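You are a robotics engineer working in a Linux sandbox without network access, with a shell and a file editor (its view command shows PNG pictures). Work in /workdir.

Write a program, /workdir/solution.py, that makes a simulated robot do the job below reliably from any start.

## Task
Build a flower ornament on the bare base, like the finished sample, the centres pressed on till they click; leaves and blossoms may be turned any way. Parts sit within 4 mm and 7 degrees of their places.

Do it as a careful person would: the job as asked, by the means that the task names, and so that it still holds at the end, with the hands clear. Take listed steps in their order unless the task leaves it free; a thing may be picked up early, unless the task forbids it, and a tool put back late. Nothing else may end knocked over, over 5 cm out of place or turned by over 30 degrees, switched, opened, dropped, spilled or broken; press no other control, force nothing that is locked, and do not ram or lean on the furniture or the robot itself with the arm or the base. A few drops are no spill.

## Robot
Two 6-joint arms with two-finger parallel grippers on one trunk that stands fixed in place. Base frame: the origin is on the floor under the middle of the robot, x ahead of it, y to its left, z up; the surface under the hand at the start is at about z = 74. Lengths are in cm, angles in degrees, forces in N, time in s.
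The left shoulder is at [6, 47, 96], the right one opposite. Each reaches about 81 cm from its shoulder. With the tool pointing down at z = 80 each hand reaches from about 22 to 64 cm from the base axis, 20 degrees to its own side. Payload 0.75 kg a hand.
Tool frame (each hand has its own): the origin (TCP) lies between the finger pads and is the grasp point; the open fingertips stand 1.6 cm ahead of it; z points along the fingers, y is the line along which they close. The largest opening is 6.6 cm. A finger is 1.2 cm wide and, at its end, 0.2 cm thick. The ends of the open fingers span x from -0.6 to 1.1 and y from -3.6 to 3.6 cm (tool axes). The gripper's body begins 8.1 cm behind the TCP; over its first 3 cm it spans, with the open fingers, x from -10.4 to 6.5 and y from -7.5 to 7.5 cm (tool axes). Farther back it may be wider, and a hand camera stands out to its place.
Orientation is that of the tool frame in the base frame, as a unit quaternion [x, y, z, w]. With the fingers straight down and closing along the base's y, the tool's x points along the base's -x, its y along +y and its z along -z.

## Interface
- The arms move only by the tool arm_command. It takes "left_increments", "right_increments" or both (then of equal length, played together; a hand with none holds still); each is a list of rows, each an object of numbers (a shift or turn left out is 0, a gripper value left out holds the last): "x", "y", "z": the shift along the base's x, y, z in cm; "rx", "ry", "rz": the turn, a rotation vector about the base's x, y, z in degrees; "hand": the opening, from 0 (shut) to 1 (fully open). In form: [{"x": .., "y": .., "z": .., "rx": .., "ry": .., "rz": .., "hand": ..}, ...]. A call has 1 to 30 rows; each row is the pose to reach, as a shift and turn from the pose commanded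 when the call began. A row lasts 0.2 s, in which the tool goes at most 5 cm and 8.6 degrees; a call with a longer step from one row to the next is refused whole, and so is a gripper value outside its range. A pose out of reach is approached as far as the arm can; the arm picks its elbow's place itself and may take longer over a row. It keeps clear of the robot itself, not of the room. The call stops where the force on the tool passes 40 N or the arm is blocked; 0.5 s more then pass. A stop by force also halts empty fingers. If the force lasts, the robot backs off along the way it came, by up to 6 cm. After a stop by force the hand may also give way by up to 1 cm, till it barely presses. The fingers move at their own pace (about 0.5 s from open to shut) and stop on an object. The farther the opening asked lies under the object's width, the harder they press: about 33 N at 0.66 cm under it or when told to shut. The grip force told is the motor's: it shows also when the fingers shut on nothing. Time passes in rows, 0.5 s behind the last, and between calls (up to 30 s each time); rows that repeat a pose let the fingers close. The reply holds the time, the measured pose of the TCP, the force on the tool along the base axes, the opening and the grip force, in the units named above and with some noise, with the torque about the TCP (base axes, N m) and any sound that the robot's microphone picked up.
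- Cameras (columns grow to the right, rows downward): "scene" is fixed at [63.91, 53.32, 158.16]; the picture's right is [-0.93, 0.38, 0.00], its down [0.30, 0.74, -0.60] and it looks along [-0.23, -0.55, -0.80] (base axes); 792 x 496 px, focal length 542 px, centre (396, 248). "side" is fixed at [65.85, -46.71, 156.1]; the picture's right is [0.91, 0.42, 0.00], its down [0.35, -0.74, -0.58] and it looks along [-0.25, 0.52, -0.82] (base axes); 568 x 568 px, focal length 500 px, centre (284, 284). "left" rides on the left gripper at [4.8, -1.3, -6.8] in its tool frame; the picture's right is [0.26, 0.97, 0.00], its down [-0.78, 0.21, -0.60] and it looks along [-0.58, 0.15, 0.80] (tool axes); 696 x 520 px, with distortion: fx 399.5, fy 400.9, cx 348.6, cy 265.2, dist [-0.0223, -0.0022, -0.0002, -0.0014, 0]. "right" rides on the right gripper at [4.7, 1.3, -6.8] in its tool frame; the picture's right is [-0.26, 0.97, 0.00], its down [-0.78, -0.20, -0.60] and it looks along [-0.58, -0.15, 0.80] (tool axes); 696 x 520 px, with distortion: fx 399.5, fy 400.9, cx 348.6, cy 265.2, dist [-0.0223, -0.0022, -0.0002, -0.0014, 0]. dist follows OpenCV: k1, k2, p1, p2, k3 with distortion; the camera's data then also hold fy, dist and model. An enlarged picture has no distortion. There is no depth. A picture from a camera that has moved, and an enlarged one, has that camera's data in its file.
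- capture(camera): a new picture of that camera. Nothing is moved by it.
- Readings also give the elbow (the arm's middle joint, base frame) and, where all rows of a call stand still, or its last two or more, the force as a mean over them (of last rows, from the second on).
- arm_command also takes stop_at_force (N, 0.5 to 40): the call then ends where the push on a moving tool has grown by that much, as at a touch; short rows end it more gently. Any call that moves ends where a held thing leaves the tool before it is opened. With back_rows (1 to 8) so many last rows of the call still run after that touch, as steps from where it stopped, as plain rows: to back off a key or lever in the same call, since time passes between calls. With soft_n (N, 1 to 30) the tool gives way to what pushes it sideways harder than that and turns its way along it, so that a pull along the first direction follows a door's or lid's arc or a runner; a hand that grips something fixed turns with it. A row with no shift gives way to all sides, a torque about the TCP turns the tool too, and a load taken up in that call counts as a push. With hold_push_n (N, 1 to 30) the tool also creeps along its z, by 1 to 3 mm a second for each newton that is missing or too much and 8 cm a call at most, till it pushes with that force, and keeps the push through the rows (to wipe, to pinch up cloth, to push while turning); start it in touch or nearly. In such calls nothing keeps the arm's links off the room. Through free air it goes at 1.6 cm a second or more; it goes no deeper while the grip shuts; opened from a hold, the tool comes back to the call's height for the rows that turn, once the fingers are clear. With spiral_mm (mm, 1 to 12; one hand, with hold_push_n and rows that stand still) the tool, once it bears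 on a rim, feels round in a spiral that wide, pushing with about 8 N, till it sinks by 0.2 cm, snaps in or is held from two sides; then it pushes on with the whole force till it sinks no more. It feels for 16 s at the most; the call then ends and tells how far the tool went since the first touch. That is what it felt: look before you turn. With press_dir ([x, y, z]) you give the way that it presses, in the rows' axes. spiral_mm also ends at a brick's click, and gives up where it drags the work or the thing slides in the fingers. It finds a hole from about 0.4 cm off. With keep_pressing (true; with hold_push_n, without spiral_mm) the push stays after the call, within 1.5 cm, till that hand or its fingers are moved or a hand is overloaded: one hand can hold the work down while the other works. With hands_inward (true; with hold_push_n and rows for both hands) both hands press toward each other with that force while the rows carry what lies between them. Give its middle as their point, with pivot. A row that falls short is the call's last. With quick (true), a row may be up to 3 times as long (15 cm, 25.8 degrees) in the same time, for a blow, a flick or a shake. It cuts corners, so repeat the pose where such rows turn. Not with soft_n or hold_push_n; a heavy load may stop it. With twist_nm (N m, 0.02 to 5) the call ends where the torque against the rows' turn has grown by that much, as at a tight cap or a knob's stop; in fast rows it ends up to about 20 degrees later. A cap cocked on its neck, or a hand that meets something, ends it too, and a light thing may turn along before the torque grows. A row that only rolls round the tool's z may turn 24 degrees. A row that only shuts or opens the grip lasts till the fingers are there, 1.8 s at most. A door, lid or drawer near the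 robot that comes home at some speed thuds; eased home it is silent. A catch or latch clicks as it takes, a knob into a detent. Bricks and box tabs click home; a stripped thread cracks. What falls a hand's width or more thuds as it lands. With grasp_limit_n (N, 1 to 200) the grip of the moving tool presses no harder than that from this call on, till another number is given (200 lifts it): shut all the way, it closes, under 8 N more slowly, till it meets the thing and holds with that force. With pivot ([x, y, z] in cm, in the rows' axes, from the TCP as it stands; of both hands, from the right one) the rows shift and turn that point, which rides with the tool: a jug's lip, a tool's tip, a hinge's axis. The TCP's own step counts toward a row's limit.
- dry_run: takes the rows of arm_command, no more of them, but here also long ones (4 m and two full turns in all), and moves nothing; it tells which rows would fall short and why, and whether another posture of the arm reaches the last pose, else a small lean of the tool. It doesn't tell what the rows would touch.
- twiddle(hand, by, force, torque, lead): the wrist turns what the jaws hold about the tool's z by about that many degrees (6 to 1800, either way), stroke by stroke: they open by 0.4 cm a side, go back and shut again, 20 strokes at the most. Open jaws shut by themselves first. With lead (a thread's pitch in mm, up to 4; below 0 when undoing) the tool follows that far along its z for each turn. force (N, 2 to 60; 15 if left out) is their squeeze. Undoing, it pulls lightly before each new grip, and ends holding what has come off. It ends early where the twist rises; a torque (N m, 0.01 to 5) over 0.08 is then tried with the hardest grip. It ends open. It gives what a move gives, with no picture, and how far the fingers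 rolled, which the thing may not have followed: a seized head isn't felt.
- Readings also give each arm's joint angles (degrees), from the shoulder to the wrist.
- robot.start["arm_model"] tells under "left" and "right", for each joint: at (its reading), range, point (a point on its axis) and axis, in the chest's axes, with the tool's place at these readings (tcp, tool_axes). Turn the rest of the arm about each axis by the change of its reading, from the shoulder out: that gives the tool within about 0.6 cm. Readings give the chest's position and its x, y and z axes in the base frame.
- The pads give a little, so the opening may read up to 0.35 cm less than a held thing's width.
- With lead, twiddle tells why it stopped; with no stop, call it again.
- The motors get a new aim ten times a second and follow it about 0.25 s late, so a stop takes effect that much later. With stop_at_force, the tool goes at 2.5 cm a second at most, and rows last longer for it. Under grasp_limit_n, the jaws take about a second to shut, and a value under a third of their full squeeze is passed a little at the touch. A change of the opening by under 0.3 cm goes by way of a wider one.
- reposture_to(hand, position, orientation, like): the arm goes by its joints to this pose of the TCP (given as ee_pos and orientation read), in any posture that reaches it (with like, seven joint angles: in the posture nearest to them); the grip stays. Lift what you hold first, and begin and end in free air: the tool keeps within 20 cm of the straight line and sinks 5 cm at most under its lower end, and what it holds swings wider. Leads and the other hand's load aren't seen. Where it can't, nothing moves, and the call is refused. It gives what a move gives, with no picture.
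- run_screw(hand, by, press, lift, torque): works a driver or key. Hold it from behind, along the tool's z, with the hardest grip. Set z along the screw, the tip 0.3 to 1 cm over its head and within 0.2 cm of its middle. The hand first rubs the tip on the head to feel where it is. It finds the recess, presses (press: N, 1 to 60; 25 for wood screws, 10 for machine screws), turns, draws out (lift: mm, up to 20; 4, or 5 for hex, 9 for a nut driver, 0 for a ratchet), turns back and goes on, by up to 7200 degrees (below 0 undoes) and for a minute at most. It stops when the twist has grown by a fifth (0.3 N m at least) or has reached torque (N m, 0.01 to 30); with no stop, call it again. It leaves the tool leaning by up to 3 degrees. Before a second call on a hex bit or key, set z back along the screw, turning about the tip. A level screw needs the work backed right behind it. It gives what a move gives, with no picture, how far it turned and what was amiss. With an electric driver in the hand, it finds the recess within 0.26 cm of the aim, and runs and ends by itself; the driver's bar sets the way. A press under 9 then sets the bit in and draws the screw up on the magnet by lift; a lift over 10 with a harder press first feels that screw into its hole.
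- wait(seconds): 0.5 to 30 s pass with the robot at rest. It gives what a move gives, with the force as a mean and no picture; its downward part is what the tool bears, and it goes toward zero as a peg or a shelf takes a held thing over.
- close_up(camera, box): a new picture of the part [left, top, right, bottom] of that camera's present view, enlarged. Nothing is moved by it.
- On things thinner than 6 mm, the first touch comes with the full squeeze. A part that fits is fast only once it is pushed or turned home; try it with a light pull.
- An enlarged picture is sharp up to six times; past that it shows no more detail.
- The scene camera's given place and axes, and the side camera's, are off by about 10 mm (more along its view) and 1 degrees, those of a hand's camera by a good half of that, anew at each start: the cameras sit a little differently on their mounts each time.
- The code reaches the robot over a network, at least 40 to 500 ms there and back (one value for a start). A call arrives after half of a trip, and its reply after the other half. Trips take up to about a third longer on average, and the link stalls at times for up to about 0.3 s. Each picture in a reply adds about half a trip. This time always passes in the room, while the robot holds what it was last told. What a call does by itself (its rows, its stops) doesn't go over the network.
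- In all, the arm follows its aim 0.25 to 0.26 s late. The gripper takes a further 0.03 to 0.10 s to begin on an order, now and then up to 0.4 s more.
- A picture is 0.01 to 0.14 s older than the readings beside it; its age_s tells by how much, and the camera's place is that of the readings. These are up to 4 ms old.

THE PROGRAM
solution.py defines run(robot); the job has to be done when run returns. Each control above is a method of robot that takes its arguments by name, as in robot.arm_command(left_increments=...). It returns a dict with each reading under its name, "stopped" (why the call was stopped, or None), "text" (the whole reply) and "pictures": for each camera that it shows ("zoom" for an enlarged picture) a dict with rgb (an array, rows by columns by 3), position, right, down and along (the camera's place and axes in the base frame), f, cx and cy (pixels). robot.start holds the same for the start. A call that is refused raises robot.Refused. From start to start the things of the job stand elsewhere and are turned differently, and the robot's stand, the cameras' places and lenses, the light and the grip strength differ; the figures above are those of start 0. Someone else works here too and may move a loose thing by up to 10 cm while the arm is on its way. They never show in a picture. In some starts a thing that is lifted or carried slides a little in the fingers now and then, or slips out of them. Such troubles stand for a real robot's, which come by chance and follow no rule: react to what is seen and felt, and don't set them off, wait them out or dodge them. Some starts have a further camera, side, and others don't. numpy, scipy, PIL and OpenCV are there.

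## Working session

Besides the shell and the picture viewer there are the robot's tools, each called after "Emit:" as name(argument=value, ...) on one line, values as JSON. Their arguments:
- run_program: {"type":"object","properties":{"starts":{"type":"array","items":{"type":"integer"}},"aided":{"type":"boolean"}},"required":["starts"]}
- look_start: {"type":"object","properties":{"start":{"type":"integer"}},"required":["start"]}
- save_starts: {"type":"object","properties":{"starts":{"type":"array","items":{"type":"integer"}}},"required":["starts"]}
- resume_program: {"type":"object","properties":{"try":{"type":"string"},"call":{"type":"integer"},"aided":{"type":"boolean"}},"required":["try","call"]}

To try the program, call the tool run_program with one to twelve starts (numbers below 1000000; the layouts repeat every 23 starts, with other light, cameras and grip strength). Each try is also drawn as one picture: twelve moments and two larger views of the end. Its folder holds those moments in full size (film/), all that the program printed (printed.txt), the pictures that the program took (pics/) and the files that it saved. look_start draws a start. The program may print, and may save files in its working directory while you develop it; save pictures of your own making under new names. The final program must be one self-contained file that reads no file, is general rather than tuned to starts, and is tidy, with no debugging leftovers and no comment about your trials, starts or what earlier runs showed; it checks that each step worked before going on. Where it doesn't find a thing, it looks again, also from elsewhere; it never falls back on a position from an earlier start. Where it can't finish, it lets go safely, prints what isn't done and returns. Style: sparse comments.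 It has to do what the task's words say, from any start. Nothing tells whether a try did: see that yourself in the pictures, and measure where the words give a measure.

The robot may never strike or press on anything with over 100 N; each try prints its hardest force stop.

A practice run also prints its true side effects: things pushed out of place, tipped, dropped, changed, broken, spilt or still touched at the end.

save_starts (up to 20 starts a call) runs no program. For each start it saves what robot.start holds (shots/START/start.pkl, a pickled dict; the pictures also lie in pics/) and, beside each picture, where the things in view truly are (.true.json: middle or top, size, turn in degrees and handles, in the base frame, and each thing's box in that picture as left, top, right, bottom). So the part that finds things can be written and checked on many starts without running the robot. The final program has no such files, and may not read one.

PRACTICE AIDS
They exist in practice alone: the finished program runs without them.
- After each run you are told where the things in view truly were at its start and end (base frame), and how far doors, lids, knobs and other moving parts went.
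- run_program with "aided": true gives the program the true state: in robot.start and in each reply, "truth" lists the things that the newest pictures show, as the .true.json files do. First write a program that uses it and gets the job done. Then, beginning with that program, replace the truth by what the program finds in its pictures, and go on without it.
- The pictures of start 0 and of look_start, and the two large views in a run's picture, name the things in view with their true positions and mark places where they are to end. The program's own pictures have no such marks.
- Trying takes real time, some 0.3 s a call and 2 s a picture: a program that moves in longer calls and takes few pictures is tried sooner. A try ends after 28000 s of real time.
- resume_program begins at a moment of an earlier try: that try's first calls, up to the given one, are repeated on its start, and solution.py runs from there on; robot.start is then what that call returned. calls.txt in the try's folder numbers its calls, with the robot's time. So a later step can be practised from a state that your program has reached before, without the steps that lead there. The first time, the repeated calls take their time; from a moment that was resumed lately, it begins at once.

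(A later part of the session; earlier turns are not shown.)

Emit:
run_program(starts=[150,151,152,153,154,155,156,157,158,159,160,161])

```text
start 150: the program ran to its end; ended at 971 s after 576 calls; force stops 0; side effects: none; picture: runs/038_start150/film.png
truly, at the start (base frame, cm): bare clay base middle [45.5, 4.2, 76.2], turned 96.0 degrees; short stem middle [31.2, 24.5, 80.7], turned -79.0 degrees; clay leaf pair middle [54.7, 23.5, 74.5], turned 4.0 degrees; pink clay blossom middle [21.7, 16.3, 74.5], turned -114.0 degrees; tallest stem middle [41.8, 26.5, 82.7], turned -79.0 degrees; clay leaf pair middle [28.4, -8.2, 74.5], turned -90.0 degrees; blue clay blossom middle [20.6, 5.6, 74.5], turned -64.0 degrees; shortest stem middle [36.5, 25.5, 79.7], turned -79.0 degrees; clay leaf pair middle [61.9, -12.6, 74.5], turned 69.0 degrees; white clay blossom middle [53.0, -16.4, 74.5], turned -35.0 degrees; tall stem middle [47.1, 27.6, 81.7], turned -79.0 degrees; clay leaf pair middle [30.4, 1.3, 74.5], turned 116.0 degrees; purple clay blossom middle [32.2, -18.3, 74.5], turned 7.0 degrees; red heart bead middle [52.9, -23.8, 74.6], turned -179.0 degrees; orange heart bead middle [43.4, -18.5, 74.6], turned -49.0 degrees; flower centre middle [53.2, 31.6, 74.7], turned -84.0 degrees
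truly, at the end (base frame, cm): bare clay base middle [45.3, 4.1, 76.2], turned 97.0 degrees; short stem middle [44.3, -6.7, 80.8], turned 136.0 degrees; clay leaf pair middle [41.4, 14.1, 84.2], turned -117.0 degrees; pink clay blossom middle [44.4, -6.6, 85.2], turned 16.0 degrees; tallest stem middle [43.1, 0.3, 82.8], turned 112.0 degrees; clay leaf pair middle [42.7, 7.3, 80.2], turned -75.0 degrees; blue clay blossom middle [43.2, 0.3, 89.2], turned 29.0 degrees; shortest stem middle [42.7, 7.3, 79.8], turned 70.0 degrees; clay leaf pair middle [43.1, 0.2, 86.2], turned 36.0 degrees; white clay blossom middle [42.7, 7.1, 83.2], turned -89.0 degrees; tall stem middle [41.4, 14.2, 81.8], turned 104.0 degrees; clay leaf pair middle [44.2, -6.7, 82.2], turned -16.0 degrees; purple clay blossom middle [41.2, 14.2, 87.2], turned 169.0 degrees; red heart bead middle [48.6, -2.6, 77.8], turned 96.0 degrees; orange heart bead middle [47.0, 11.3, 77.8], turned 97.0 degrees; flower centre middle [44.3, -6.7, 86.5], turned -7.0 degrees
Trying again: the yellow centre is not where it was taken to be.
The ornament is finished.

start 151: the program ran to its end; ended at 1392 s after 636 calls; force stops 0; side effects: none; picture: runs/038_start151/film.png
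truly, at the start (base frame, cm): bare clay base middle [51.2, -11.0, 76.2], turned -89.0 degrees; short stem middle [32.7, 8.5, 80.7], turned -90.0 degrees; clay leaf pair middle [34.8, 0.2, 74.5], turned 0.0 degrees; pink clay blossom middle [30.5, -17.2, 74.5], turned -171.0 degrees; tallest stem middle [43.5, 8.6, 82.7], turned -90.0 degrees; clay leaf pair middle [62.3, 8.5, 74.5], turned 161.0 degrees; blue clay blossom middle [30.2, -7.8, 74.5], turned -64.0 degrees; shortest stem middle [38.1, 8.5, 79.7], turned -90.0 degrees; clay leaf pair middle [39.6, -12.1, 74.5], turned 3.0 degrees; white clay blossom middle [62.2, -28.4, 74.5], turned 163.0 degrees; tall stem middle [48.9, 8.6, 81.7], turned -90.0 degrees; clay leaf pair middle [35.6, -32.5, 74.5], turned 173.0 degrees; purple clay blossom middle [62.8, -16.6, 74.5], turned -152.0 degrees; red heart bead middle [43.2, -33.1, 74.6], turned -171.0 degrees; orange heart bead middle [40.9, -21.0, 74.6], turned 162.0 degrees; flower centre middle [58.9, 14.1, 74.7], turned -135.0 degrees
truly, at the end (base frame, cm): bare clay base middle [51.2, -11.0, 76.2], turned -89.0 degrees; short stem middle [53.3, -0.4, 80.8], turned -100.0 degrees; clay leaf pair middle [53.3, -0.3, 82.2], turned 44.0 degrees; pink clay blossom middle [53.5, -0.5, 85.2], turned -26.0 degrees; tallest stem middle [53.9, -7.4, 82.8], turned -115.0 degrees; clay leaf pair middle [53.9, -7.4, 86.2], turned -141.0 degrees; blue clay blossom middle [54.0, -7.3, 89.2], turned 74.0 degrees; shortest stem middle [53.6, -14.4, 79.8], turned -175.0 degrees; clay leaf pair middle [54.2, -21.4, 84.2], turned 173.0 degrees; white clay blossom middle [53.5, -14.4, 83.2], turned 178.0 degrees; tall stem middle [54.2, -21.4, 81.8], turned -63.0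 degrees; clay leaf pair middle [53.6, -14.4, 80.2], turned 18.0 degrees; purple clay blossom middle [54.1, -21.3, 87.2], turned 134.0 degrees; red heart bead middle [48.7, -4.0, 77.8], turned -89.0 degrees; orange heart bead middle [49.0, -18.0, 77.8], turned -88.0 degrees; flower centre middle [53.3, -0.4, 86.5], turned -154.0 degrees
Trying again: the yellow centre is not where it was taken to be.
The ornament is finished.

start 152: the program ran to its end; ended at 978 s after 523 calls; force stops 0; side effects: none; picture: runs/038_start152/film.png
truly, at the start (base frame, cm): bare clay base middle [44.1, 5.2, 76.2], turned -90.0 degrees; short stem middle [28.8, 24.7, 80.7], turned -88.0 degrees; clay leaf pair middle [28.1, 18.6, 74.5], turned 178.0 degrees; pink clay blossom middle [47.4, 34.9, 74.5], turned 109.0 degrees; tallest stem middle [39.6, 25.1, 82.7], turned -88.0 degrees; clay leaf pair middle [31.7, 8.6, 74.5], turned -90.0 degrees; blue clay blossom middle [24.9, 7.0, 74.5], turned -79.0 degrees; shortest stem middle [34.2, 24.9, 79.7], turned -88.0 degrees; clay leaf pair middle [58.4, 26.9, 74.5], turned -84.0 degrees; white clay blossom middle [29.2, -15.8, 74.5], turned 78.0 degrees; tall stem middle [45.0, 25.3, 81.7], turned -88.0 degrees; clay leaf pair middle [26.2, -6.5, 74.5], turned -67.0 degrees; purple clay blossom middle [58.1, -14.8, 74.5], turned 116.0 degrees; red heart bead middle [57.0, -1.4, 74.6], turned -1.0 degrees; orange heart bead middle [33.2, -1.8, 74.6], turned -7.0 degrees; flower centre middle [28.9, 33.6, 74.7], turned 1.0 degrees
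truly, at the end (base frame, cm): bare clay base middle [44.1, 5.2, 76.2], turned -90.0 degrees; short stem middle [46.3, 15.7, 80.8], turned 117.0 degrees; clay leaf pair middle [46.8, 8.7, 86.2], turned -76.0 degrees; pink clay blossom middle [46.1, 15.6, 85.2], turned -154.0 degrees; tallest stem middle [46.8, 8.7, 82.8], turned 47.0 degrees; clay leaf pair middle [46.3, 1.8, 80.2], turned -48.0 degrees; blue clay blossom middle [46.9, 8.9, 89.2], turned 56.0 degrees; shortest stem middle [46.3, 1.8, 79.8], turned 160.0 degrees; clay leaf pair middle [46.3, 15.7, 82.2], turned -50.0 degrees; white clay blossom middle [46.2, 1.7, 83.2], turned -165.0 degrees; tall stem middle [46.8, -5.3, 81.8], turned 104.0 degrees; clay leaf pair middle [46.8, -5.2, 84.2], turned 174.0 degrees; purple clay blossom middle [46.8, -5.1, 87.2], turned 109.0 degrees; red heart bead middle [41.6, 12.2, 77.8], turned -90.0 degrees; orange heart bead middle [41.7, -1.8, 77.8], turned -90.0 degrees; flower centre middle [46.8, -5.3, 88.5], turned 111.0 degrees
Trying again: the yellow centre is not where it was taken to be.
The ornament is finished.

start 153: the program ran to its end; ended at 1336 s after 643 calls; force stops 0; side effects: none; picture: runs/038_start153/film.png
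truly, at the start (base frame, cm): bare clay base middle [47.1, 6.2, 76.2], turned -92.0 degrees; short stem middle [31.1, 26.5, 80.7], turned -90.0 degrees; clay leaf pair middle [34.4, 18.1, 74.5], turned 47.0 degrees; pink clay blossom middle [24.4, 19.4, 74.5], turned -83.0 degrees; tallest stem middle [41.9, 26.4, 82.7], turned -90.0 degrees; clay leaf pair middle [35.6, -19.5, 74.5], turned -6.0 degrees; blue clay blossom middle [22.6, -1.3, 74.5], turned -95.0 degrees; shortest stem middle [36.5, 26.4, 79.7], turned -90.0 degrees; clay leaf pair middle [33.1, -6.6, 74.5], turned 149.0 degrees; white clay blossom middle [58.7, -6.3, 74.5], turned 8.0 degrees; tall stem middle [47.3, 26.3, 81.7], turned -90.0 degrees; clay leaf pair middle [46.1, -20.9, 74.5], turned -86.0 degrees; purple clay blossom middle [53.2, -16.9, 74.5], turned -15.0 degrees; red heart bead middle [61.2, 9.2, 74.6], turned 85.0 degrees; orange heart bead middle [19.7, -9.1, 74.6], turned -63.0 degrees; flower centre middle [58.6, 20.0, 74.7], turned 89.0 degrees
truly, at the end (base frame, cm): bare clay base middle [47.0, 6.2, 76.2], turned -93.0 degrees; short stem middle [49.8, 16.5, 80.8], turned 138.0 degrees; clay leaf pair middle [49.8, 16.5, 82.2], turned -107.0 degrees; pink clay blossom middle [50.0, 16.4, 85.2], turned -35.0 degrees; tallest stem middle [49.9, 9.5, 82.8], turned 150.0 degrees; clay leaf pair middle [49.3, -4.5, 84.2], turned -142.0 degrees; blue clay blossom middle [50.0, 9.5, 89.2], turned -4.0 degrees; shortest stem middle [49.1, 2.6, 79.8], turned 139.0 degrees; clay leaf pair middle [49.1, 2.5, 80.2], turned 130.0 degrees; white clay blossom middle [49.3, 2.7, 83.2], turned 48.0 degrees; tall stem middle [49.3, -4.5, 81.8], turned 9.0 degrees; clay leaf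 pair middle [49.8, 9.5, 86.2], turned -124.0 degrees; purple clay blossom middle [49.4, -4.6, 87.2], turned -29.0 degrees; red heart bead middle [44.9, 13.3, 77.8], turned -93.0 degrees; orange heart bead middle [44.3, -0.7, 77.8], turned -92.0 degrees; flower centre middle [49.8, 16.5, 86.5], turned 102.0 degrees
Trying again: the red heart is not where it was taken to be.
The ornament is finished.

start 154: the program ran to its end; ended at 1074 s after 618 calls; force stops 0; side effects: none; picture: runs/038_start154/film.png
truly, at the start (base frame, cm): bare clay base middle [51.3, -0.5, 76.2], turned -90.0 degrees; short stem middle [31.3, 22.0, 80.7], turned -96.0 degrees; clay leaf pair middle [62.3, 7.3, 74.5], turned -42.0 degrees; pink clay blossom middle [31.4, 10.2, 74.5], turned -91.0 degrees; tallest stem middle [42.1, 20.8, 82.7], turned -96.0 degrees; clay leaf pair middle [55.9, 21.4, 74.5], turned -54.0 degrees; blue clay blossom middle [29.7, 2.0, 74.5], turned -72.0 degrees; shortest stem middle [36.7, 21.4, 79.7], turned -96.0 degrees; clay leaf pair middle [58.5, -19.8, 74.5], turned -54.0 degrees; white clay blossom middle [35.6, -19.2, 74.5], turned -175.0 degrees; tall stem middle [47.4, 20.2, 81.7], turned -96.0 degrees; clay leaf pair middle [39.0, -6.9, 74.5], turned 140.0 degrees; purple clay blossom middle [68.0, -16.6, 74.5], turned -66.0 degrees; red heart bead middle [61.5, -7.5, 74.6], turned -60.0 degrees; orange heart bead middle [28.9, -6.7, 74.6], turned -132.0 degrees; flower centre middle [62.2, 18.8, 74.7], turned 61.0 degrees
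truly, at the end (base frame, cm): bare clay base middle [51.3, -0.5, 76.2], turned -90.0 degrees; short stem middle [53.6, 10.0, 80.8], turned 151.0 degrees; clay leaf pair middle [53.6, 9.9, 82.2], turned -69.0 degrees; pink clay blossom middle [53.6, 10.1, 85.2], turned 108.0 degrees; tallest stem middle [54.0, 3.0, 82.8], turned 19.0 degrees; clay leaf pair middle [54.0, 3.0, 86.2], turned -25.0 degrees; blue clay blossom middle [54.2, 3.1, 89.2], turned 30.0 degrees; shortest stem middle [53.6, -4.0, 79.8], turned 123.0 degrees; clay leaf pair middle [54.0, -11.0, 84.2], turned -130.0 degrees; white clay blossom middle [53.7, -4.2, 83.2], turned -66.0 degrees; tall stem middle [54.0, -11.0, 81.8], turned -17.0 degrees; clay leaf pair middle [53.6, -4.0, 80.2], turned -145.0 degrees; purple clay blossom middle [54.0, -11.1, 87.2], turned -80.0 degrees; red heart bead middle [48.9, 6.5, 77.8], turned -90.0 degrees; orange heart bead middle [48.9, -7.5, 77.8], turned -90.0 degrees; flower centre middle [53.6, 10.0, 86.5], turned 35.0 degrees
The ornament is finished.

start 155: the program ran to its end; ended at 1084 s after 610 calls; force stops 0; side effects: none; picture: runs/038_start155/film.png
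truly, at the start (base frame, cm): bare clay base middle [50.6, -1.1, 76.2], turned -90.0 degrees; short stem middle [34.7, 17.7, 80.7], turned -87.0 degrees; clay leaf pair middle [32.4, -0.2, 74.5], turned -109.0 degrees; pink clay blossom middle [25.4, 11.4, 74.5], turned -110.0 degrees; tallest stem middle [45.5, 18.3, 82.7], turned -87.0 degrees; clay leaf pair middle [65.5, 20.7, 74.5], turned 54.0 degrees; blue clay blossom middle [25.5, 0.2, 74.5], turned -83.0 degrees; shortest stem middle [40.1, 18.0, 79.7], turned -87.0 degrees; clay leaf pair middle [37.8, -19.8, 74.5], turned 63.0 degrees; white clay blossom middle [63.4, -13.5, 74.5], turned -73.0 degrees; tall stem middle [50.9, 18.6, 81.7], turned -87.0 degrees; clay leaf pair middle [39.3, 3.2, 74.5], turned 127.0 degrees; purple clay blossom middle [45.1, -20.2, 74.5], turned 78.0 degrees; red heart bead middle [52.6, -28.3, 74.6], turned 95.0 degrees; orange heart bead middle [61.0, 7.0, 74.6], turned -15.0 degrees; flower centre middle [23.7, 18.5, 74.7], turned 106.0 degrees
truly, at the end (base frame, cm): bare clay base middle [50.5, -1.2, 76.2], turned -91.0 degrees; short stem middle [52.9, 9.3, 80.8], turned 104.0 degrees; clay leaf pair middle [53.1, -11.6, 84.2], turned -13.0 degrees; pink clay blossom middle [53.0, 9.4, 85.2], turned 42.0 degrees; tallest stem middle [53.2, 2.3, 82.8], turned 154.0 degrees; clay leaf pair middle [53.2, 2.3, 86.2], turned -23.0 degrees; blue clay blossom middle [53.3, 2.4, 89.2], turned 31.0 degrees; shortest stem middle [52.7, -4.7, 79.8], turned 151.0 degrees; clay leaf pair middle [52.7, -4.7, 80.2], turned -139.0 degrees; white clay blossom middle [52.9, -4.8, 83.2], turned -30.0 degrees; tall stem middle [53.1, -11.7, 81.8], turned -7.0 degrees; clay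 leaf pair middle [52.9, 9.2, 82.2], turned 137.0 degrees; purple clay blossom middle [53.2, -11.7, 87.2], turned -17.0 degrees; red heart bead middle [48.1, 5.8, 77.8], turned -91.0 degrees; orange heart bead middle [48.0, -8.1, 77.8], turned -90.0 degrees; flower centre middle [53.1, -11.7, 88.5], turned -39.0 degrees
Trying again: the green leaf did not come to rest between the fingers.
Trying again: the green leaf is not where it was taken to be.
The ornament is finished.

start 156: the program ran to its end; ended at 1235 s after 608 calls; force stops 0; side effects: none; picture: runs/038_start156/film.png
truly, at the start (base frame, cm): bare clay base middle [46.3, -5.5, 76.2], turned -90.0 degrees; short stem middle [31.5, 15.4, 80.7], turned -92.0 degrees; clay leaf pair middle [55.9, 15.5, 74.5], turned 156.0 degrees; pink clay blossom middle [29.4, 5.6, 74.5], turned -112.0 degrees; tallest stem middle [42.3, 15.0, 82.7], turned -92.0 degrees; clay leaf pair middle [56.8, 1.3, 74.5], turned -25.0 degrees; blue clay blossom middle [31.5, -4.6, 74.5], turned -57.0 degrees; shortest stem middle [36.9, 15.2, 79.7], turned -92.0 degrees; clay leaf pair middle [29.7, -29.0, 74.5], turned -102.0 degrees; white clay blossom middle [46.7, -28.2, 74.5], turned 19.0 degrees; tall stem middle [47.7, 14.8, 81.7], turned -92.0 degrees; clay leaf pair middle [22.6, -21.8, 74.5], turned -18.0 degrees; purple clay blossom middle [64.8, -15.9, 74.5], turned -148.0 degrees; red heart bead middle [60.5, -32.1, 74.6], turned -57.0 degrees; orange heart bead middle [32.6, -14.5, 74.6], turned -155.0 degrees; flower centre middle [38.1, 7.6, 74.7], turned -96.0 degrees
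truly, at the end (base frame, cm): bare clay base middle [46.1, -5.6, 76.2], turned -89.0 degrees; short stem middle [48.3, 5.0, 80.8], turned -116.0 degrees; clay leaf pair middle [48.8, -2.1, 86.2], turned 119.0 degrees; pink clay blossom middle [48.3, 5.1, 85.2], turned 99.0 degrees; tallest stem middle [48.8, -2.1, 82.8], turned 2.0 degrees; clay leaf pair middle [48.4, 5.0, 82.2], turned -42.0 degrees; blue clay blossom middle [48.9, -2.0, 89.2], turned 27.0 degrees; shortest stem middle [48.5, -9.1, 79.8], turned 125.0 degrees; clay leaf pair middle [48.4, -9.0, 80.2], turned 5.0 degrees; white clay blossom middle [48.3, -9.0, 83.2], turned 150.0 degrees; tall stem middle [48.9, -16.0, 81.8], turned -8.0 degrees; clay leaf pair middle [49.0, -16.0, 84.2], turned 142.0 degrees; purple clay blossom middle [48.8, -16.0, 87.2], turned -163.0 degrees; red heart bead middle [43.6, 1.4, 77.8], turned -90.0 degrees; orange heart bead middle [43.8, -12.6, 77.8], turned -89.0 degrees; flower centre middle [49.0, -16.0, 88.5], turned -104.0 degrees
Trying again: the left arm was stopped: stopped in row 17 (left hand): the held thing left the tool; the commanded pose is now the measured one.
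Trying again: the fingers did not get round the 13.6 cm stem.
Trying again: the yellow centre is not where it was taken to be.
The ornament is finished.

start 157: the program ran to its end; ended at 1208 s after 636 calls; force stops 0; side effects: none; picture: runs/038_start157/film.png
truly, at the start (base frame, cm): bare clay base middle [50.7, -13.0, 76.2], turned -92.0 degrees; short stem middle [35.2, 12.0, 80.7], turned -94.0 degrees; clay leaf pair middle [59.8, 12.8, 74.5], turned -48.0 degrees; pink clay blossom middle [27.9, 3.7, 74.5], turned -80.0 degrees; tallest stem middle [46.0, 11.3, 82.7], turned -94.0 degrees; clay leaf pair middle [30.2, -23.8, 74.5], turned -84.0 degrees; blue clay blossom middle [25.6, -6.0, 74.5], turned -80.0 degrees; shortest stem middle [40.6, 11.7, 79.7], turned -94.0 degrees; clay leaf pair middle [32.8, -4.5, 74.5], turned 86.0 degrees; white clay blossom middle [65.0, -21.6, 74.5], turned 145.0 degrees; tall stem middle [51.3, 11.0, 81.7], turned -94.0 degrees; clay leaf pair middle [37.6, -12.2, 74.5], turned -145.0 degrees; purple clay blossom middle [60.1, -33.3, 74.5], turned 93.0 degrees; red heart bead middle [44.5, -35.6, 74.6], turned -112.0 degrees; orange heart bead middle [39.1, -19.0, 74.6], turned 75.0 degrees; flower centre middle [57.2, 18.9, 74.7], turned -107.0 degrees
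truly, at the end (base frame, cm): bare clay base middle [50.7, -13.0, 76.2], turned -92.0 degrees; short stem middle [53.3, -2.6, 80.8], turned -136.0 degrees; clay leaf pair middle [53.5, -9.6, 86.2], turned 22.0 degrees; pink clay blossom middle [53.2, -2.6, 85.2], turned -173.0 degrees; tallest stem middle [53.5, -9.6, 82.8], turned -168.0 degrees; clay leaf pair middle [52.8, -16.6, 80.2], turned 6.0 degrees; blue clay blossom middle [53.4, -9.4, 89.2], turned 120.0 degrees; shortest stem middle [52.9, -16.6, 79.8], turned -73.0 degrees; clay leaf pair middle [53.0, -23.6, 84.2], turned -46.0 degrees; white clay blossom middle [52.8, -16.4, 83.2], turned 113.0 degrees; tall stem middle [53.0, -23.5, 81.8], turned 148.0 degrees; clay leaf pair middle [53.3, -2.6, 82.2], turned 57.0 degrees; purple clay blossom middle [53.2, -23.5, 87.2], turned -9.0 degrees; red heart bead middle [48.5, -5.9, 77.8], turned -91.0 degrees; orange heart bead middle [48.0, -19.9, 77.8], turned -91.0 degrees; flower centre middle [53.5, -9.6, 90.5], turned 176.0 degrees
Trying again: there is no free way back for the left arm.
Trying again: there is no free way back for the left arm.
Trying again: there is no free way back for the left arm.
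Trying again: there is no free way back for the left arm.
Trying again: there is no free way back for the left arm.
Trying again: there is no free way back for the left arm.
Trying again: there is no free way back for the left arm.
Trying again: there is no free way back for the left arm.
The ornament is finished.

start 158: the program ran to its end; ended at 1233 s after 652 calls; force stops 0; side effects: none; picture: runs/038_start158/film.png
truly, at the start (base frame, cm): bare clay base middle [50.2, 0.7, 76.2], turned -87.0 degrees; short stem middle [37.3, 23.0, 80.7], turned -104.0 degrees; clay leaf pair middle [39.7, -7.6, 74.5], turned -114.0 degrees; pink clay blossom middle [31.1, 11.0, 74.5], turned -91.0 degrees; tallest stem middle [47.8, 20.5, 82.7], turned -104.0 degrees; clay leaf pair middle [37.5, 29.2, 74.5], turned -16.0 degrees; blue clay blossom middle [34.0, 1.1, 74.5], turned -58.0 degrees; shortest stem middle [42.6, 21.7, 79.7], turned -104.0 degrees; clay leaf pair middle [61.3, 18.2, 74.5], turned -25.0 degrees; white clay blossom middle [57.5, -21.2, 74.5], turned 12.0 degrees; tall stem middle [53.1, 19.2, 81.7], turned -104.0 degrees; clay leaf pair middle [66.5, -7.7, 74.5], turned 106.0 degrees; purple clay blossom middle [36.9, -16.0, 74.5], turned -101.0 degrees; red heart bead middle [47.4, -28.4, 74.6], turned -80.0 degrees; orange heart bead middle [25.6, -13.3, 74.6], turned -71.0 degrees; flower centre middle [26.5, 27.7, 74.7], turned -90.0 degrees
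truly, at the end (base frame, cm): bare clay base middle [50.0, 0.6, 76.2], turned -87.0 degrees; short stem middle [51.8, 11.2, 80.8], turned 137.0 degrees; clay leaf pair middle [52.4, -2.9, 80.2], turned -139.0 degrees; pink clay blossom middle [51.6, 11.2, 85.2], turned 151.0 degrees; tallest stem middle [52.5, 4.2, 82.8], turned 143.0 degrees; clay leaf pair middle [51.8, 11.2, 82.2], turned 38.0 degrees; blue clay blossom middle [52.4, 4.0, 89.2], turned -115.0 degrees; shortest stem middle [52.4, -2.8, 79.8], turned 145.0 degrees; clay leaf pair middle [52.5, 4.2, 86.2], turned -21.0 degrees; white clay blossom middle [52.6, -2.9, 83.2], turned -1.0 degrees; tall stem middle [53.2, -9.7, 81.8], turned -30.0 degrees; clay leaf pair middle [53.1, -9.7, 84.2], turned 47.0 degrees; purple clay blossom middle [53.3, -9.8, 87.2], turned -27.0 degrees; red heart bead middle [47.2, 7.5, 77.8], turned -88.0 degrees; orange heart bead middle [47.9, -6.5, 77.8], turned -87.0 degrees; flower centre middle [52.5, 4.2, 90.5], turned 36.0 degrees
Trying again: the orange heart is not where it was taken to be.
Trying again: the orange heart can't be put on as it is held.
The ornament is finished.

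start 159: the program ran to its end; ended at 1129 s after 613 calls; force stops 0; side effects: none; picture: runs/038_start159/film.png
truly, at the start (base frame, cm): bare clay base middle [51.3, -0.5, 76.2], turned -90.0 degrees; short stem middle [38.1, 18.6, 80.7], turned -89.0 degrees; clay leaf pair middle [63.4, 7.9, 74.5], turned 126.0 degrees; pink clay blossom middle [31.7, 5.4, 74.5], turned 148.0 degrees; tallest stem middle [48.9, 18.7, 82.7], turned -89.0 degrees; clay leaf pair middle [37.8, -19.6, 74.5], turned -1.0 degrees; blue clay blossom middle [36.0, 26.1, 74.5], turned -18.0 degrees; shortest stem middle [43.5, 18.6, 79.7], turned -89.0 degrees; clay leaf pair middle [27.5, -6.4, 74.5], turned 158.0 degrees; white clay blossom middle [57.7, -20.6, 74.5], turned 34.0 degrees; tall stem middle [54.3, 18.8, 81.7], turned -89.0 degrees; clay leaf pair middle [65.0, -11.2, 74.5], turned -72.0 degrees; purple clay blossom middle [45.1, -26.9, 74.5], turned -157.0 degrees; red heart bead middle [63.1, -2.3, 74.6], turned 104.0 degrees; orange heart bead middle [36.8, -4.6, 74.6], turned 51.0 degrees; flower centre middle [23.3, 19.4, 74.7], turned -111.0 degrees
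truly, at the end (base frame, cm): bare clay base middle [51.1, -0.5, 76.2], turned -90.0 degrees; short stem middle [53.5, 10.0, 80.8], turned 27.0 degrees; clay leaf pair middle [53.6, 9.9, 82.2], turned 158.0 degrees; pink clay blossom middle [53.7, 10.1, 85.2], turned 16.0 degrees; tallest stem middle [53.9, 3.0, 82.8], turned 155.0 degrees; clay leaf pair middle [53.7, -11.0, 84.2], turned -162.0 degrees; blue clay blossom middle [54.0, 3.2, 89.2], turned 64.0 degrees; shortest stem middle [53.4, -4.0, 79.8], turned 150.0 degrees; clay leaf pair middle [53.9, 3.0, 86.2], turned 50.0 degrees; white clay blossom middle [53.6, -3.9, 83.2], turned 41.0 degrees; tall stem middle [53.8, -11.0, 81.8], turned -30.0 degrees; clay leaf pair middle [53.5, -4.1, 80.2], turned -150.0 degrees; purple clay blossom middle [53.9, -11.1, 87.2], turned -60.0 degrees; red heart bead middle [48.8, 6.5, 77.8], turned -91.0 degrees; orange heart bead middle [48.6, -7.5, 77.8], turned -90.0 degrees; flower centre middle [53.4, -4.0, 84.5], turned 47.0 degrees
The ornament is finished.

start 160: the program ran to its end; ended at 1109 s after 632 calls; force stops 0; side effects: none; picture: runs/038_start160/film.png
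truly, at the start (base frame, cm): bare clay base middle [51.3, -10.5, 76.2], turned -90.0 degrees; short stem middle [28.1, 9.6, 80.7], turned -84.0 degrees; clay leaf pair middle [34.2, -27.0, 74.5], turned 10.0 degrees; pink clay blossom middle [30.1, -0.2, 74.5], turned -100.0 degrees; tallest stem middle [38.9, 10.7, 82.7], turned -84.0 degrees; clay leaf pair middle [34.5, -11.4, 74.5], turned 29.0 degrees; blue clay blossom middle [30.5, -19.6, 74.5], turned -21.0 degrees; shortest stem middle [33.5, 10.2, 79.7], turned -84.0 degrees; clay leaf pair middle [64.3, -11.7, 74.5], turned -26.0 degrees; white clay blossom middle [60.8, -34.2, 74.5], turned -162.0 degrees; tall stem middle [44.3, 11.3, 81.7], turned -84.0 degrees; clay leaf pair middle [37.1, -35.3, 74.5], turned 159.0 degrees; purple clay blossom middle [49.6, -31.1, 74.5], turned 29.0 degrees; red heart bead middle [67.0, -21.6, 74.6], turned 28.0 degrees; orange heart bead middle [40.2, -20.3, 74.6], turned 15.0 degrees; flower centre middle [64.3, -4.7, 74.7], turned -38.0 degrees
truly, at the end (base frame, cm): bare clay base middle [51.3, -10.5, 76.2], turned -90.0 degrees; short stem middle [53.6, 0.0, 80.8], turned 144.0 degrees; clay leaf pair middle [54.0, -20.9, 84.2], turned 165.0 degrees; pink clay blossom middle [53.4, -0.1, 85.2], turned -153.0 degrees; tallest stem middle [54.0, -7.0, 82.8], turned -116.0 degrees; clay leaf pair middle [53.6, -14.0, 80.2], turned 180.0 degrees; blue clay blossom middle [53.9, -6.8, 89.2], turned 111.0 degrees; shortest stem middle [53.6, -14.0, 79.8], turned -132.0 degrees; clay leaf pair middle [53.9, -7.0, 86.2], turned 32.0 degrees; white clay blossom middle [53.4, -14.0, 83.2], turned 177.0 degrees; tall stem middle [54.0, -21.0, 81.8], turned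 -75.0 degrees; clay leaf pair middle [53.6, 0.0, 82.2], turned 45.0 degrees; purple clay blossom middle [53.9, -21.1, 87.2], turned -116.0 degrees; red heart bead middle [48.9, -3.5, 77.8], turned -90.0 degrees; orange heart bead middle [48.8, -17.5, 77.8], turned -90.0 degrees; flower centre middle [53.6, -14.0, 84.5], turned -36.0 degrees
Trying again: the yellow centre lies otherwise than planned.
Trying again: the green leaf is not where it was taken to be.
The ornament is finished.

start 161: the program ran to its end; ended at 1036 s after 600 calls; force stops 0; side effects: none; picture: runs/038_start161/film.png
truly, at the start (base frame, cm): bare clay base middle [51.3, -0.5, 76.2], turned -90.0 degrees; short stem middle [35.4, 20.7, 80.7], turned -100.0 degrees; clay leaf pair middle [64.7, 17.5, 74.5], turned 99.0 degrees; pink clay blossom middle [46.0, 29.6, 74.5], turned 67.0 degrees; tallest stem middle [46.0, 18.9, 82.7], turned -100.0 degrees; clay leaf pair middle [39.9, 6.6, 74.5], turned 2.0 degrees; blue clay blossom middle [38.6, -0.5, 74.5], turned -58.0 degrees; shortest stem middle [40.7, 19.8, 79.7], turned -100.0 degrees; clay leaf pair middle [54.1, -22.3, 74.5], turned 11.0 degrees; white clay blossom middle [39.4, -16.5, 74.5], turned 169.0 degrees; tall stem middle [51.3, 17.9, 81.7], turned -100.0 degrees; clay leaf pair middle [62.6, 10.1, 74.5], turned 6.0 degrees; purple clay blossom middle [28.2, -21.2, 74.5], turned -94.0 degrees; red heart bead middle [64.3, -22.2, 74.6], turned -102.0 degrees; orange heart bead middle [29.3, 4.9, 74.6], turned -147.0 degrees; flower centre middle [27.9, 15.7, 74.7], turned 5.0 degrees
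truly, at the end (base frame, cm): bare clay base middle [51.1, -0.6, 76.2], turned -89.0 degrees; short stem middle [53.3, 10.0, 80.8], turned 108.0 degrees; clay leaf pair middle [53.7, 2.9, 86.2], turned 121.0 degrees; pink clay blossom middle [53.1, 10.1, 85.2], turned 141.0 degrees; tallest stem middle [53.7, 3.0, 82.8], turned -9.0 degrees; clay leaf pair middle [53.2, 10.0, 82.2], turned -38.0 degrees; blue clay blossom middle [53.6, 2.8, 89.2], turned -117.0 degrees; shortest stem middle [53.5, -4.1, 79.8], turned 141.0 degrees; clay leaf pair middle [54.0, -11.1, 84.2], turned 10.0 degrees; white clay blossom middle [53.6, -4.0, 83.2], turned 42.0 degrees; tall stem middle [54.0, -11.1, 81.8], turned -32.0 degrees; clay leaf pair middle [53.5, -4.1, 80.2], turned 44.0 degrees; purple clay blossom middle [53.9, -10.9, 87.2], turned 90.0 degrees; red heart bead middle [48.6, 6.4, 77.8], turned -89.0 degrees; orange heart bead middle [48.8, -7.6, 77.8], turned -89.0 degrees; flower centre middle [53.3, 10.0, 86.5], turned -148.0 degrees
Trying again: the yellow centre is not where it was taken to be.
The ornament is finished.
```

```bash
cd /workdir && cat endm.py && python3 endm.py 038 && ls runs/038_start157 runs/038_start157/film && grep -n "no free way back" -B32 -A12 src/55_bench.py
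```

```text
import sys,glob,cv2,numpy as np
run=sys.argv[1]; tiles=[]
for d in sorted(glob.glob(f'runs/{run}_start*'),key=lambda s:int(s.split('start')[1])):
    f=sorted(glob.glob(d+'/film/*.png'))[-1]; im=cv2.imread(f)
    h,w=im.shape[:2]
    c=im[int(h*0.22):int(h*0.72),int(w*0.17):int(w*0.66)]
    c=cv2.resize(c,(620,396),interpolation=cv2.INTER_CUBIC)
    cv2.putText(c,d.split('start')[1],(5,25),0,0.9,(0,0,255),2); tiles.append(c)
while len(tiles)%3: tiles.append(tiles[0]*0)
cv2.imwrite('o.png',np.vstack([np.hstack(tiles[i:i+3]) for i in range(0,len(tiles),3)])); print(im.shape)
(400, 640, 3)
runs/038_start157:
calls.txt
film
film.png
pics
printed.txt
solution.py

runs/038_start157/film:
00_0s.png
01_36s.png
02_87s.png
03_133s.png
04_199s.png
05_278s.png
06_434s.png
07_601s.png
08_784s.png
09_918s.png
10_1080s.png
11_1208s.png
67-            load[:, :3] = apply(arm.held.local, load[:, :3])
68-        return Room(arm, bodies, balls, arm.opening if opening is None else opening, load)
69-
70-    def go(self, arm, joints, opening=None, rest=0):
71-        """Follows a free way to a posture, and a new one from wherever the arm falls short; tells whether it got there."""
72-        for _ in range(3):
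73-            way = self.room(arm, max(arm.opening, opening or 0)).route(arm.joints, joints)
74-            if way is None:
75-                break
76-            with contextlib.suppress(FellShort):
77-                arm.follow([q for via in way for q in (via, via)] + [joints], opening, rest)
78-                return True
79-        return False
80-
81-    def travel(self, arm, joints, opening=None):
82-        """Takes an arm to a posture, clear of all things; the other arm makes way if it has to."""
83-        self.make_way(arm, [joints])
84-        if not self.go(arm, joints, opening, rest=2):
85-            self.park(self.other(arm))
86-            if not self.go(arm, joints, opening, rest=2):
87-                raise Failed(f"there is no free way for the {arm.hand} arm")
88-
89-    def make_way(self, arm, postures):
90-        """Parks the other arm if it stands near one of these postures."""
91-        other = self.other(arm)
92-        mine, others = np.vstack([arm_balls(arm, q, 0) for q in postures]), arm_balls(other, other.joints, 0)
93-        if (np.linalg.norm(mine[:, None, :3] - others[:, :3], axis=2) - mine[:, 3:] - others[:, 3]).min() < 2.5:
94-            self.park(other)
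95-
96-    def park(self, arm):
97-        home = rest_posture(arm)
98-        if np.abs(arm.joints - home).max() > 0.15 and not self.go(arm, home):
99:            raise Failed(f"there is no free way back for the {arm.hand} arm")
100-
101-    # finding the base, and learning the arms' errors from it
102-
103-    def fit_slab(self, eye, guess):
104-        """A slab of the base's size, fitted to an enlarged view."""
105-        view = self.look(eye, apply(guess, BASE.cloud * [1.3, 1.8, 1]))
106-        view.camera, view.blockers = Body(view.camera.T), []
107-        slab = Body(guess, doubt((2, 2, 0.05 if self.base else 1), (0.2, 0.2, 6) if self.base else (1.2, 1.2, 6)), None, BASE, "clay")
108-        scan(view, slab, 3, range(-9, 10, 3))
109-        fit([(view, slab)], (1, 0.6, 0.4, 0.25, 0.15))
110-        return view, slab
111-
```

View /workdir/o.png

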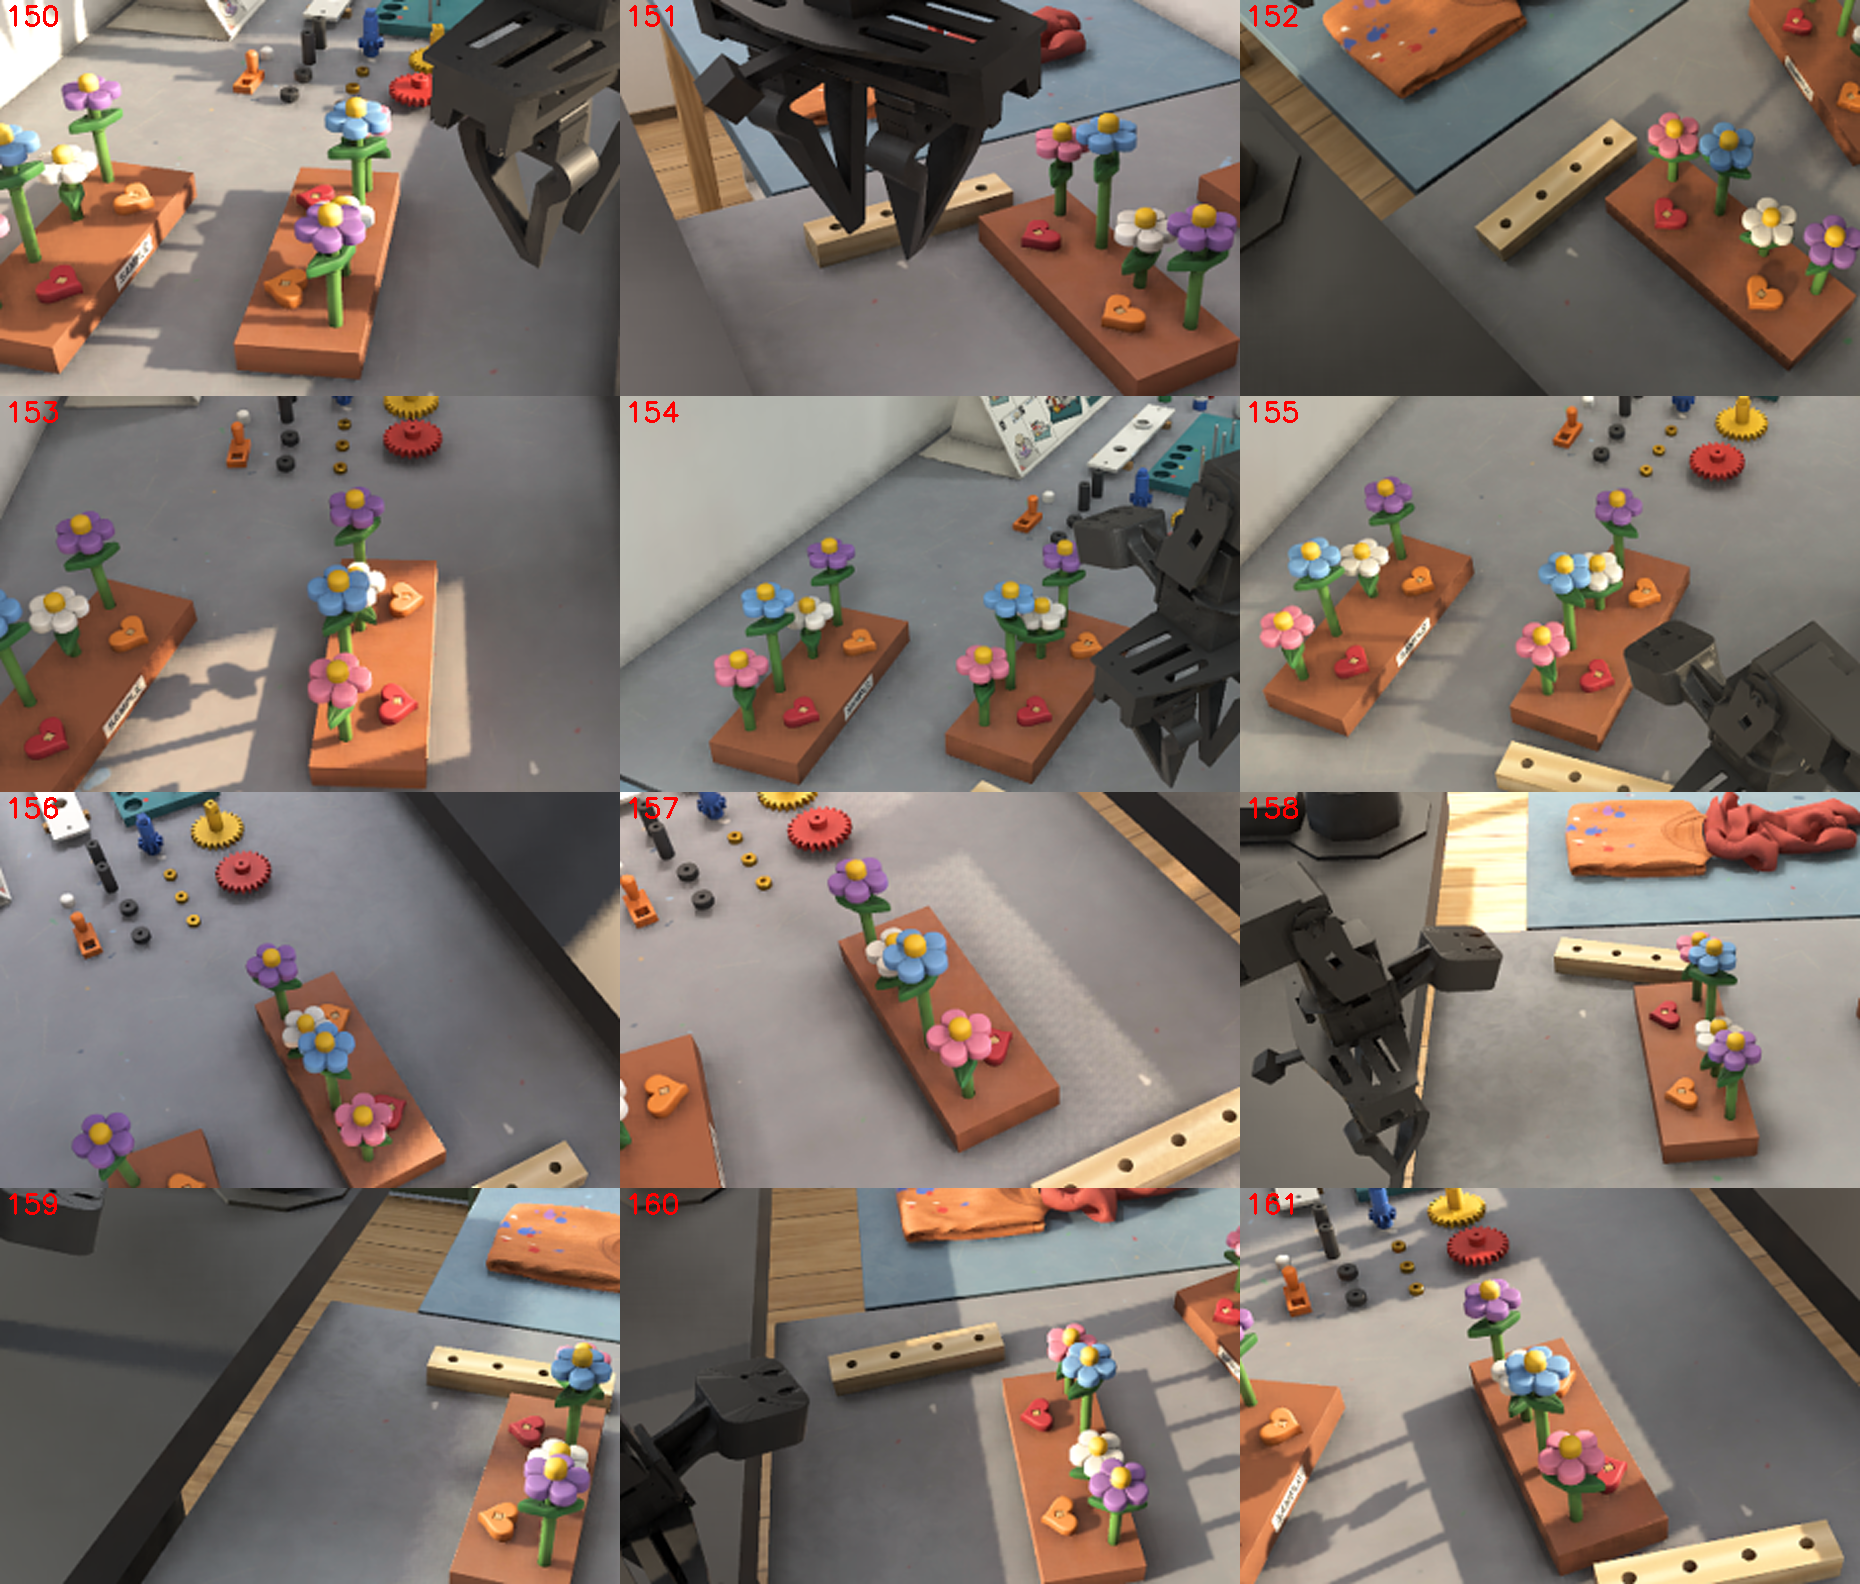

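```bash
cd /workdir && head -c 1500 runs/038_start157/calls.txt; echo; python3 - <<'E'
import re
L=open('runs/038_start157/calls.txt').read().splitlines()
print(len(L)); print(L[100][:300])
E
ls runs/038_start157/pics | head; ls runs/038_start157/pics | wc -l; cat src/45_space.py | grep -v "#D$" | sed -n 60,190p
```

```text
1 3.1 s arm_command
2 5.5 s arm_command
3 5.7 s close_up
4 6.0 s close_up
5 6.5 s close_up
6 7.1 s close_up
7 7.7 s close_up
8 8.2 s close_up
9 11.7 s arm_command
10 12.0 s close_up
11 14.2 s arm_command
12 14.4 s close_up
13 16.7 s arm_command
14 16.9 s close_up
15 19.1 s arm_command
16 19.3 s close_up
17 22.8 s arm_command
18 22.9 s close_up
19 25.7 s arm_command
20 25.9 s close_up
21 28.2 s arm_command
22 28.4 s close_up
23 31.8 s arm_command
24 32.0 s close_up
25 36.2 s arm_command
26 39.1 s arm_command
27 39.3 s close_up
28 41.9 s arm_command
29 42.0 s close_up
30 44.8 s arm_command
31 45.0 s close_up
32 47.5 s arm_command
33 47.6 s close_up
34 51.6 s arm_command
35 51.8 s close_up
36 55.3 s arm_command
37 55.5 s close_up
38 58.1 s arm_command
39 58.4 s close_up
40 62.3 s arm_command
41 62.5 s close_up
42 66.2 s arm_command
43 66.4 s close_up
44 66.9 s close_up
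45 80.3 s close_up
46 87.3 s arm_command
47 87.5 s close_up
48 90.5 s arm_command
49 90.7 s close_up
50 93.2 s arm_command
51 95.9 s arm_command
52 98.2 s arm_command
53 99.8 s arm_command
54 102.2 s arm_command
55 102.3 s close_up
56 106.0 s arm_command
57 106.3 s close_up
58 106.7 s close_up
59 110.9 s arm_command
60 111.1 s close_up
61 113.7 s arm_command
62 113.9 s close_up
63 114.5 s close_up
64 117.1 s arm_command
65 119.6 s arm_command
66 121.3 s arm_command
67 122.4 s arm_command
68 124.9 s arm_command
69 125.1 s close_up
70 125.4 s close_up
71 132.8 s arm_command
72 133.0 s close_up
73 136.2 s arm_command
636
101 189.9 s arm_command
000_left.json
000_left.png
000_right.json
000_right.png
000_scene.json
000_scene.png
000_side.json
000_side.png
004_zoom.json
004_zoom.png
516
    links = np.vstack([np.linspace(points[1], points[2], 6), np.linspace(points[2], points[3], 7)])
    return np.vstack([np.column_stack([apply(tool, hand[:, :3]), hand[:, 3] + room]),
                      np.column_stack([links, np.full(len(links), 4.5 + room)])])


def segment_distance(points, a, b):
    t = np.clip((points - a) @ (b - a) / ((b - a) @ (b - a)), 0, 1)
    return np.linalg.norm(points - a - t[:, None] * (b - a), axis=1)


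class Room:
    """What one arm has to keep clear of, with its fingers so far open and this load (balls in the tool frame)."""

    def __init__(self, arm, bodies, more_balls, opening, load=None):
        self.arm, self.balls, self.load = arm, np.vstack([balls_of(bodies), more_balls]), load
        low, high, self.pad = hand_boxes(opening, arm.kin.side)
        self.middle, self.half = (low + high)[:, None] / 2, (high - low)[:, None] / 2
        self.corners = corners(low, high).reshape(-1, 3)
        blocks = [body for body in bodies if body.shape.block]
        self.sizes = np.array([body.shape.block for body in blocks])[:, None] / 2
        self.blocks = np.array([inverse(body.T @ pose(body.shape.block[2] / 2 * UP)) for body in blocks])

    def over(self, points):
        """How far each point is from the table and the blocks."""
        local = points @ self.blocks[:, :3, :3].transpose(0, 2, 1) + self.blocks[:, None, :3, 3]
        return np.minimum((np.abs(local) - self.sizes).max(2).min(0), points[:, 2] - TABLE)

    def clearance(self, joints, working=False):
        """The least distance to anything; working fingers may come right down to the table and the blocks."""
        tool, points, _ = self.arm.kin.frames(joints)
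        local = apply(inverse(tool), self.balls[:, :3])
        near = ((local - [0, 0, -8]) ** 2).sum(1) < 400
        local, radius = local[near], self.balls[near, 3]
        out = np.maximum(np.abs(local - self.middle) - self.half, 0)
        gaps = (np.sqrt((out * out).sum(2)) - radius).min(1, initial=9)
        floor = self.over(apply(tool, self.corners)).reshape(-1, 8).min(1)
        floor[-1] += 0.35  # the camera is a cube that turns a flat side down
        if working:
            floor[:8] = 4 * floor[:8] + 0.8
        least = [5.0, (np.minimum(gaps, floor) - self.pad).min(),
                 (segment_distance(self.balls[:, :3], points[2], points[3]) - self.balls[:, 3]).min() - 5]
        if self.load is not None:
            least.append((np.linalg.norm(local - self.load[:, None, :3], axis=2) - radius - self.load[:, 3:]).min(initial=9))
            least.append((self.over(apply(tool, self.load[:, :3])) - self.load[:, 3]).min())
        return float(min(least))

    def leeway(self, balls, shifts):
        """How near these balls come to the things when they are shifted so, seen from above."""
        apart = balls[:, None, :2] - self.balls[:, :2]
        return min((np.linalg.norm(apart + shift[:2], axis=2) - balls[:, 3:] - self.balls[:, 3]).min() for shift in shifts)

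    def free(self, a, b, start, goal):
        """Whether the way between two postures is clear; less room is asked near the ends of the whole route."""
        n = int(np.abs(b - a) @ [55, 50, 45, 15, 20, 10] / 1.8) + 2
        for i in sorted(range(1, n + 1), key=lambda i: -(i & -i)):
            joints = a + (b - a) * i / n
            place = self.arm.kin.forward(joints)[:3, 3]
            wanted = min([2.2] + [room - 0.3 + 0.12 * np.linalg.norm(place - end) for end, room in (start, goal)])
            if self.clearance(joints) < wanted:
                return False
        return True

    def way_out(self, joints):
        """Small steps of single joints that lead up and away from what is close."""
        kin, path = self.arm.kin, [joints]
        steps = np.vstack([np.eye(6), -np.eye(6), np.zeros(6)]) * [0.02, 0.02, 0.025, 0.05, 0.04, 0.06]

        def worth(q):
            return 0.3 * kin.forward(q)[2, 3] - 4 * np.exp(-self.clearance(q)) + 0.1 * ease(kin, q, 0)

        while len(path) < 20 and (len(path) < 6 or self.clearance(path[-1]) < 3):
            path.append(max(path[-1] + steps, key=worth))
        return path[1:]

    def route(self, a, b):
        """Postures to pass between a and b, or None."""
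        way = self.plain_route(a, b)
        if way is None:
            out, back = self.way_out(a), self.way_out(b)[::-1]
            between = self.plain_route(out[-1], back[0])
            way = None if between is None else out + between + back
        return way

    def plain_route(self, a, b):
        kin = self.arm.kin
        ends = [(kin.forward(q)[:3, 3], self.clearance(q)) for q in (a, b)]

        def raised(q, up, back):
            T = kin.forward(q)
            wrist = T[:3, 3] - kin.hand * T[:3, 2] - kin.shoulder
            for more in (0, 3, 6, 10):
                higher = kin.solve(shifted(T, up * UP - (back + more) * toward(heading(wrist))), q)
                if higher is not None and ease(kin, higher, 0) > -3:
                    return higher if np.abs(higher - q)[3] < 0.6 else np.r_[higher[:3], q[3:]]

        ways = [(0, 0), (4, 0), (8, 0), (13, 0), (6, 6), (19, 3), (13, 12), (25, 8), (3, 10)]
        first, last = ([q if way == (0, 0) else raised(q, *way) for way in ways] for q in (a, b))
        first = [q for q in first if q is a or (q is not None and self.free(a, q, *ends))]
        last = [q for q in last if q is b or (q is not None and self.free(q, b, *ends))]
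        pairs = sorted(itertools.product(first, last), key=lambda p: np.abs(p[0] - a)[:3].sum() + np.abs(p[1] - b)[:3].sum())
        for p, q in pairs:
            if self.free(p, q, *ends):
                return [via for via in (p, q) if via is not a and via is not b]
        home = rest_posture(self.arm)
        p = next((q for q in first if self.free(q, home, *ends)), None)
        q = next((q for q in last if self.free(home, q, *ends)), None)
        return None if p is None or q is None else [via for via in (p, home, q) if via is not a and via is not b]


def ease(kin, joints, least_bend=11.0):
    """0 for a comfortable posture, less for one near the end of reach or with a stretched or twisted wrist."""
    if joints is None or np.any(joints < kin.limits[:, 0]) or np.any(joints > kin.limits[:, 1]):
        return -99.0
    elbow, roll, bend = np.degrees([joints[2] - kin.kink, abs(joints[3]), abs(joints[4])])
    if elbow < 16 or bend < least_bend or roll > 115 or abs(joints[5]) > 2.9:
        return -99.0
    return -(2.5 * ramp(elbow, 50, 16) ** 2 + 0.6 * ramp(roll, 25, 100) + ramp(bend, 2 * least_bend + 1, least_bend)
             + 0.8 * ramp(elbow, 125, 160))


def radial(arm, point):
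    return heading(np.asarray(point) - arm.kin.shoulder)


def rest_posture(arm):
    place = arm.kin.shoulder + [17, 9 * arm.kin.side, 11]
    return arm.kin.solve(pose(place, tool_axes(radial(arm, place), 5)))
```

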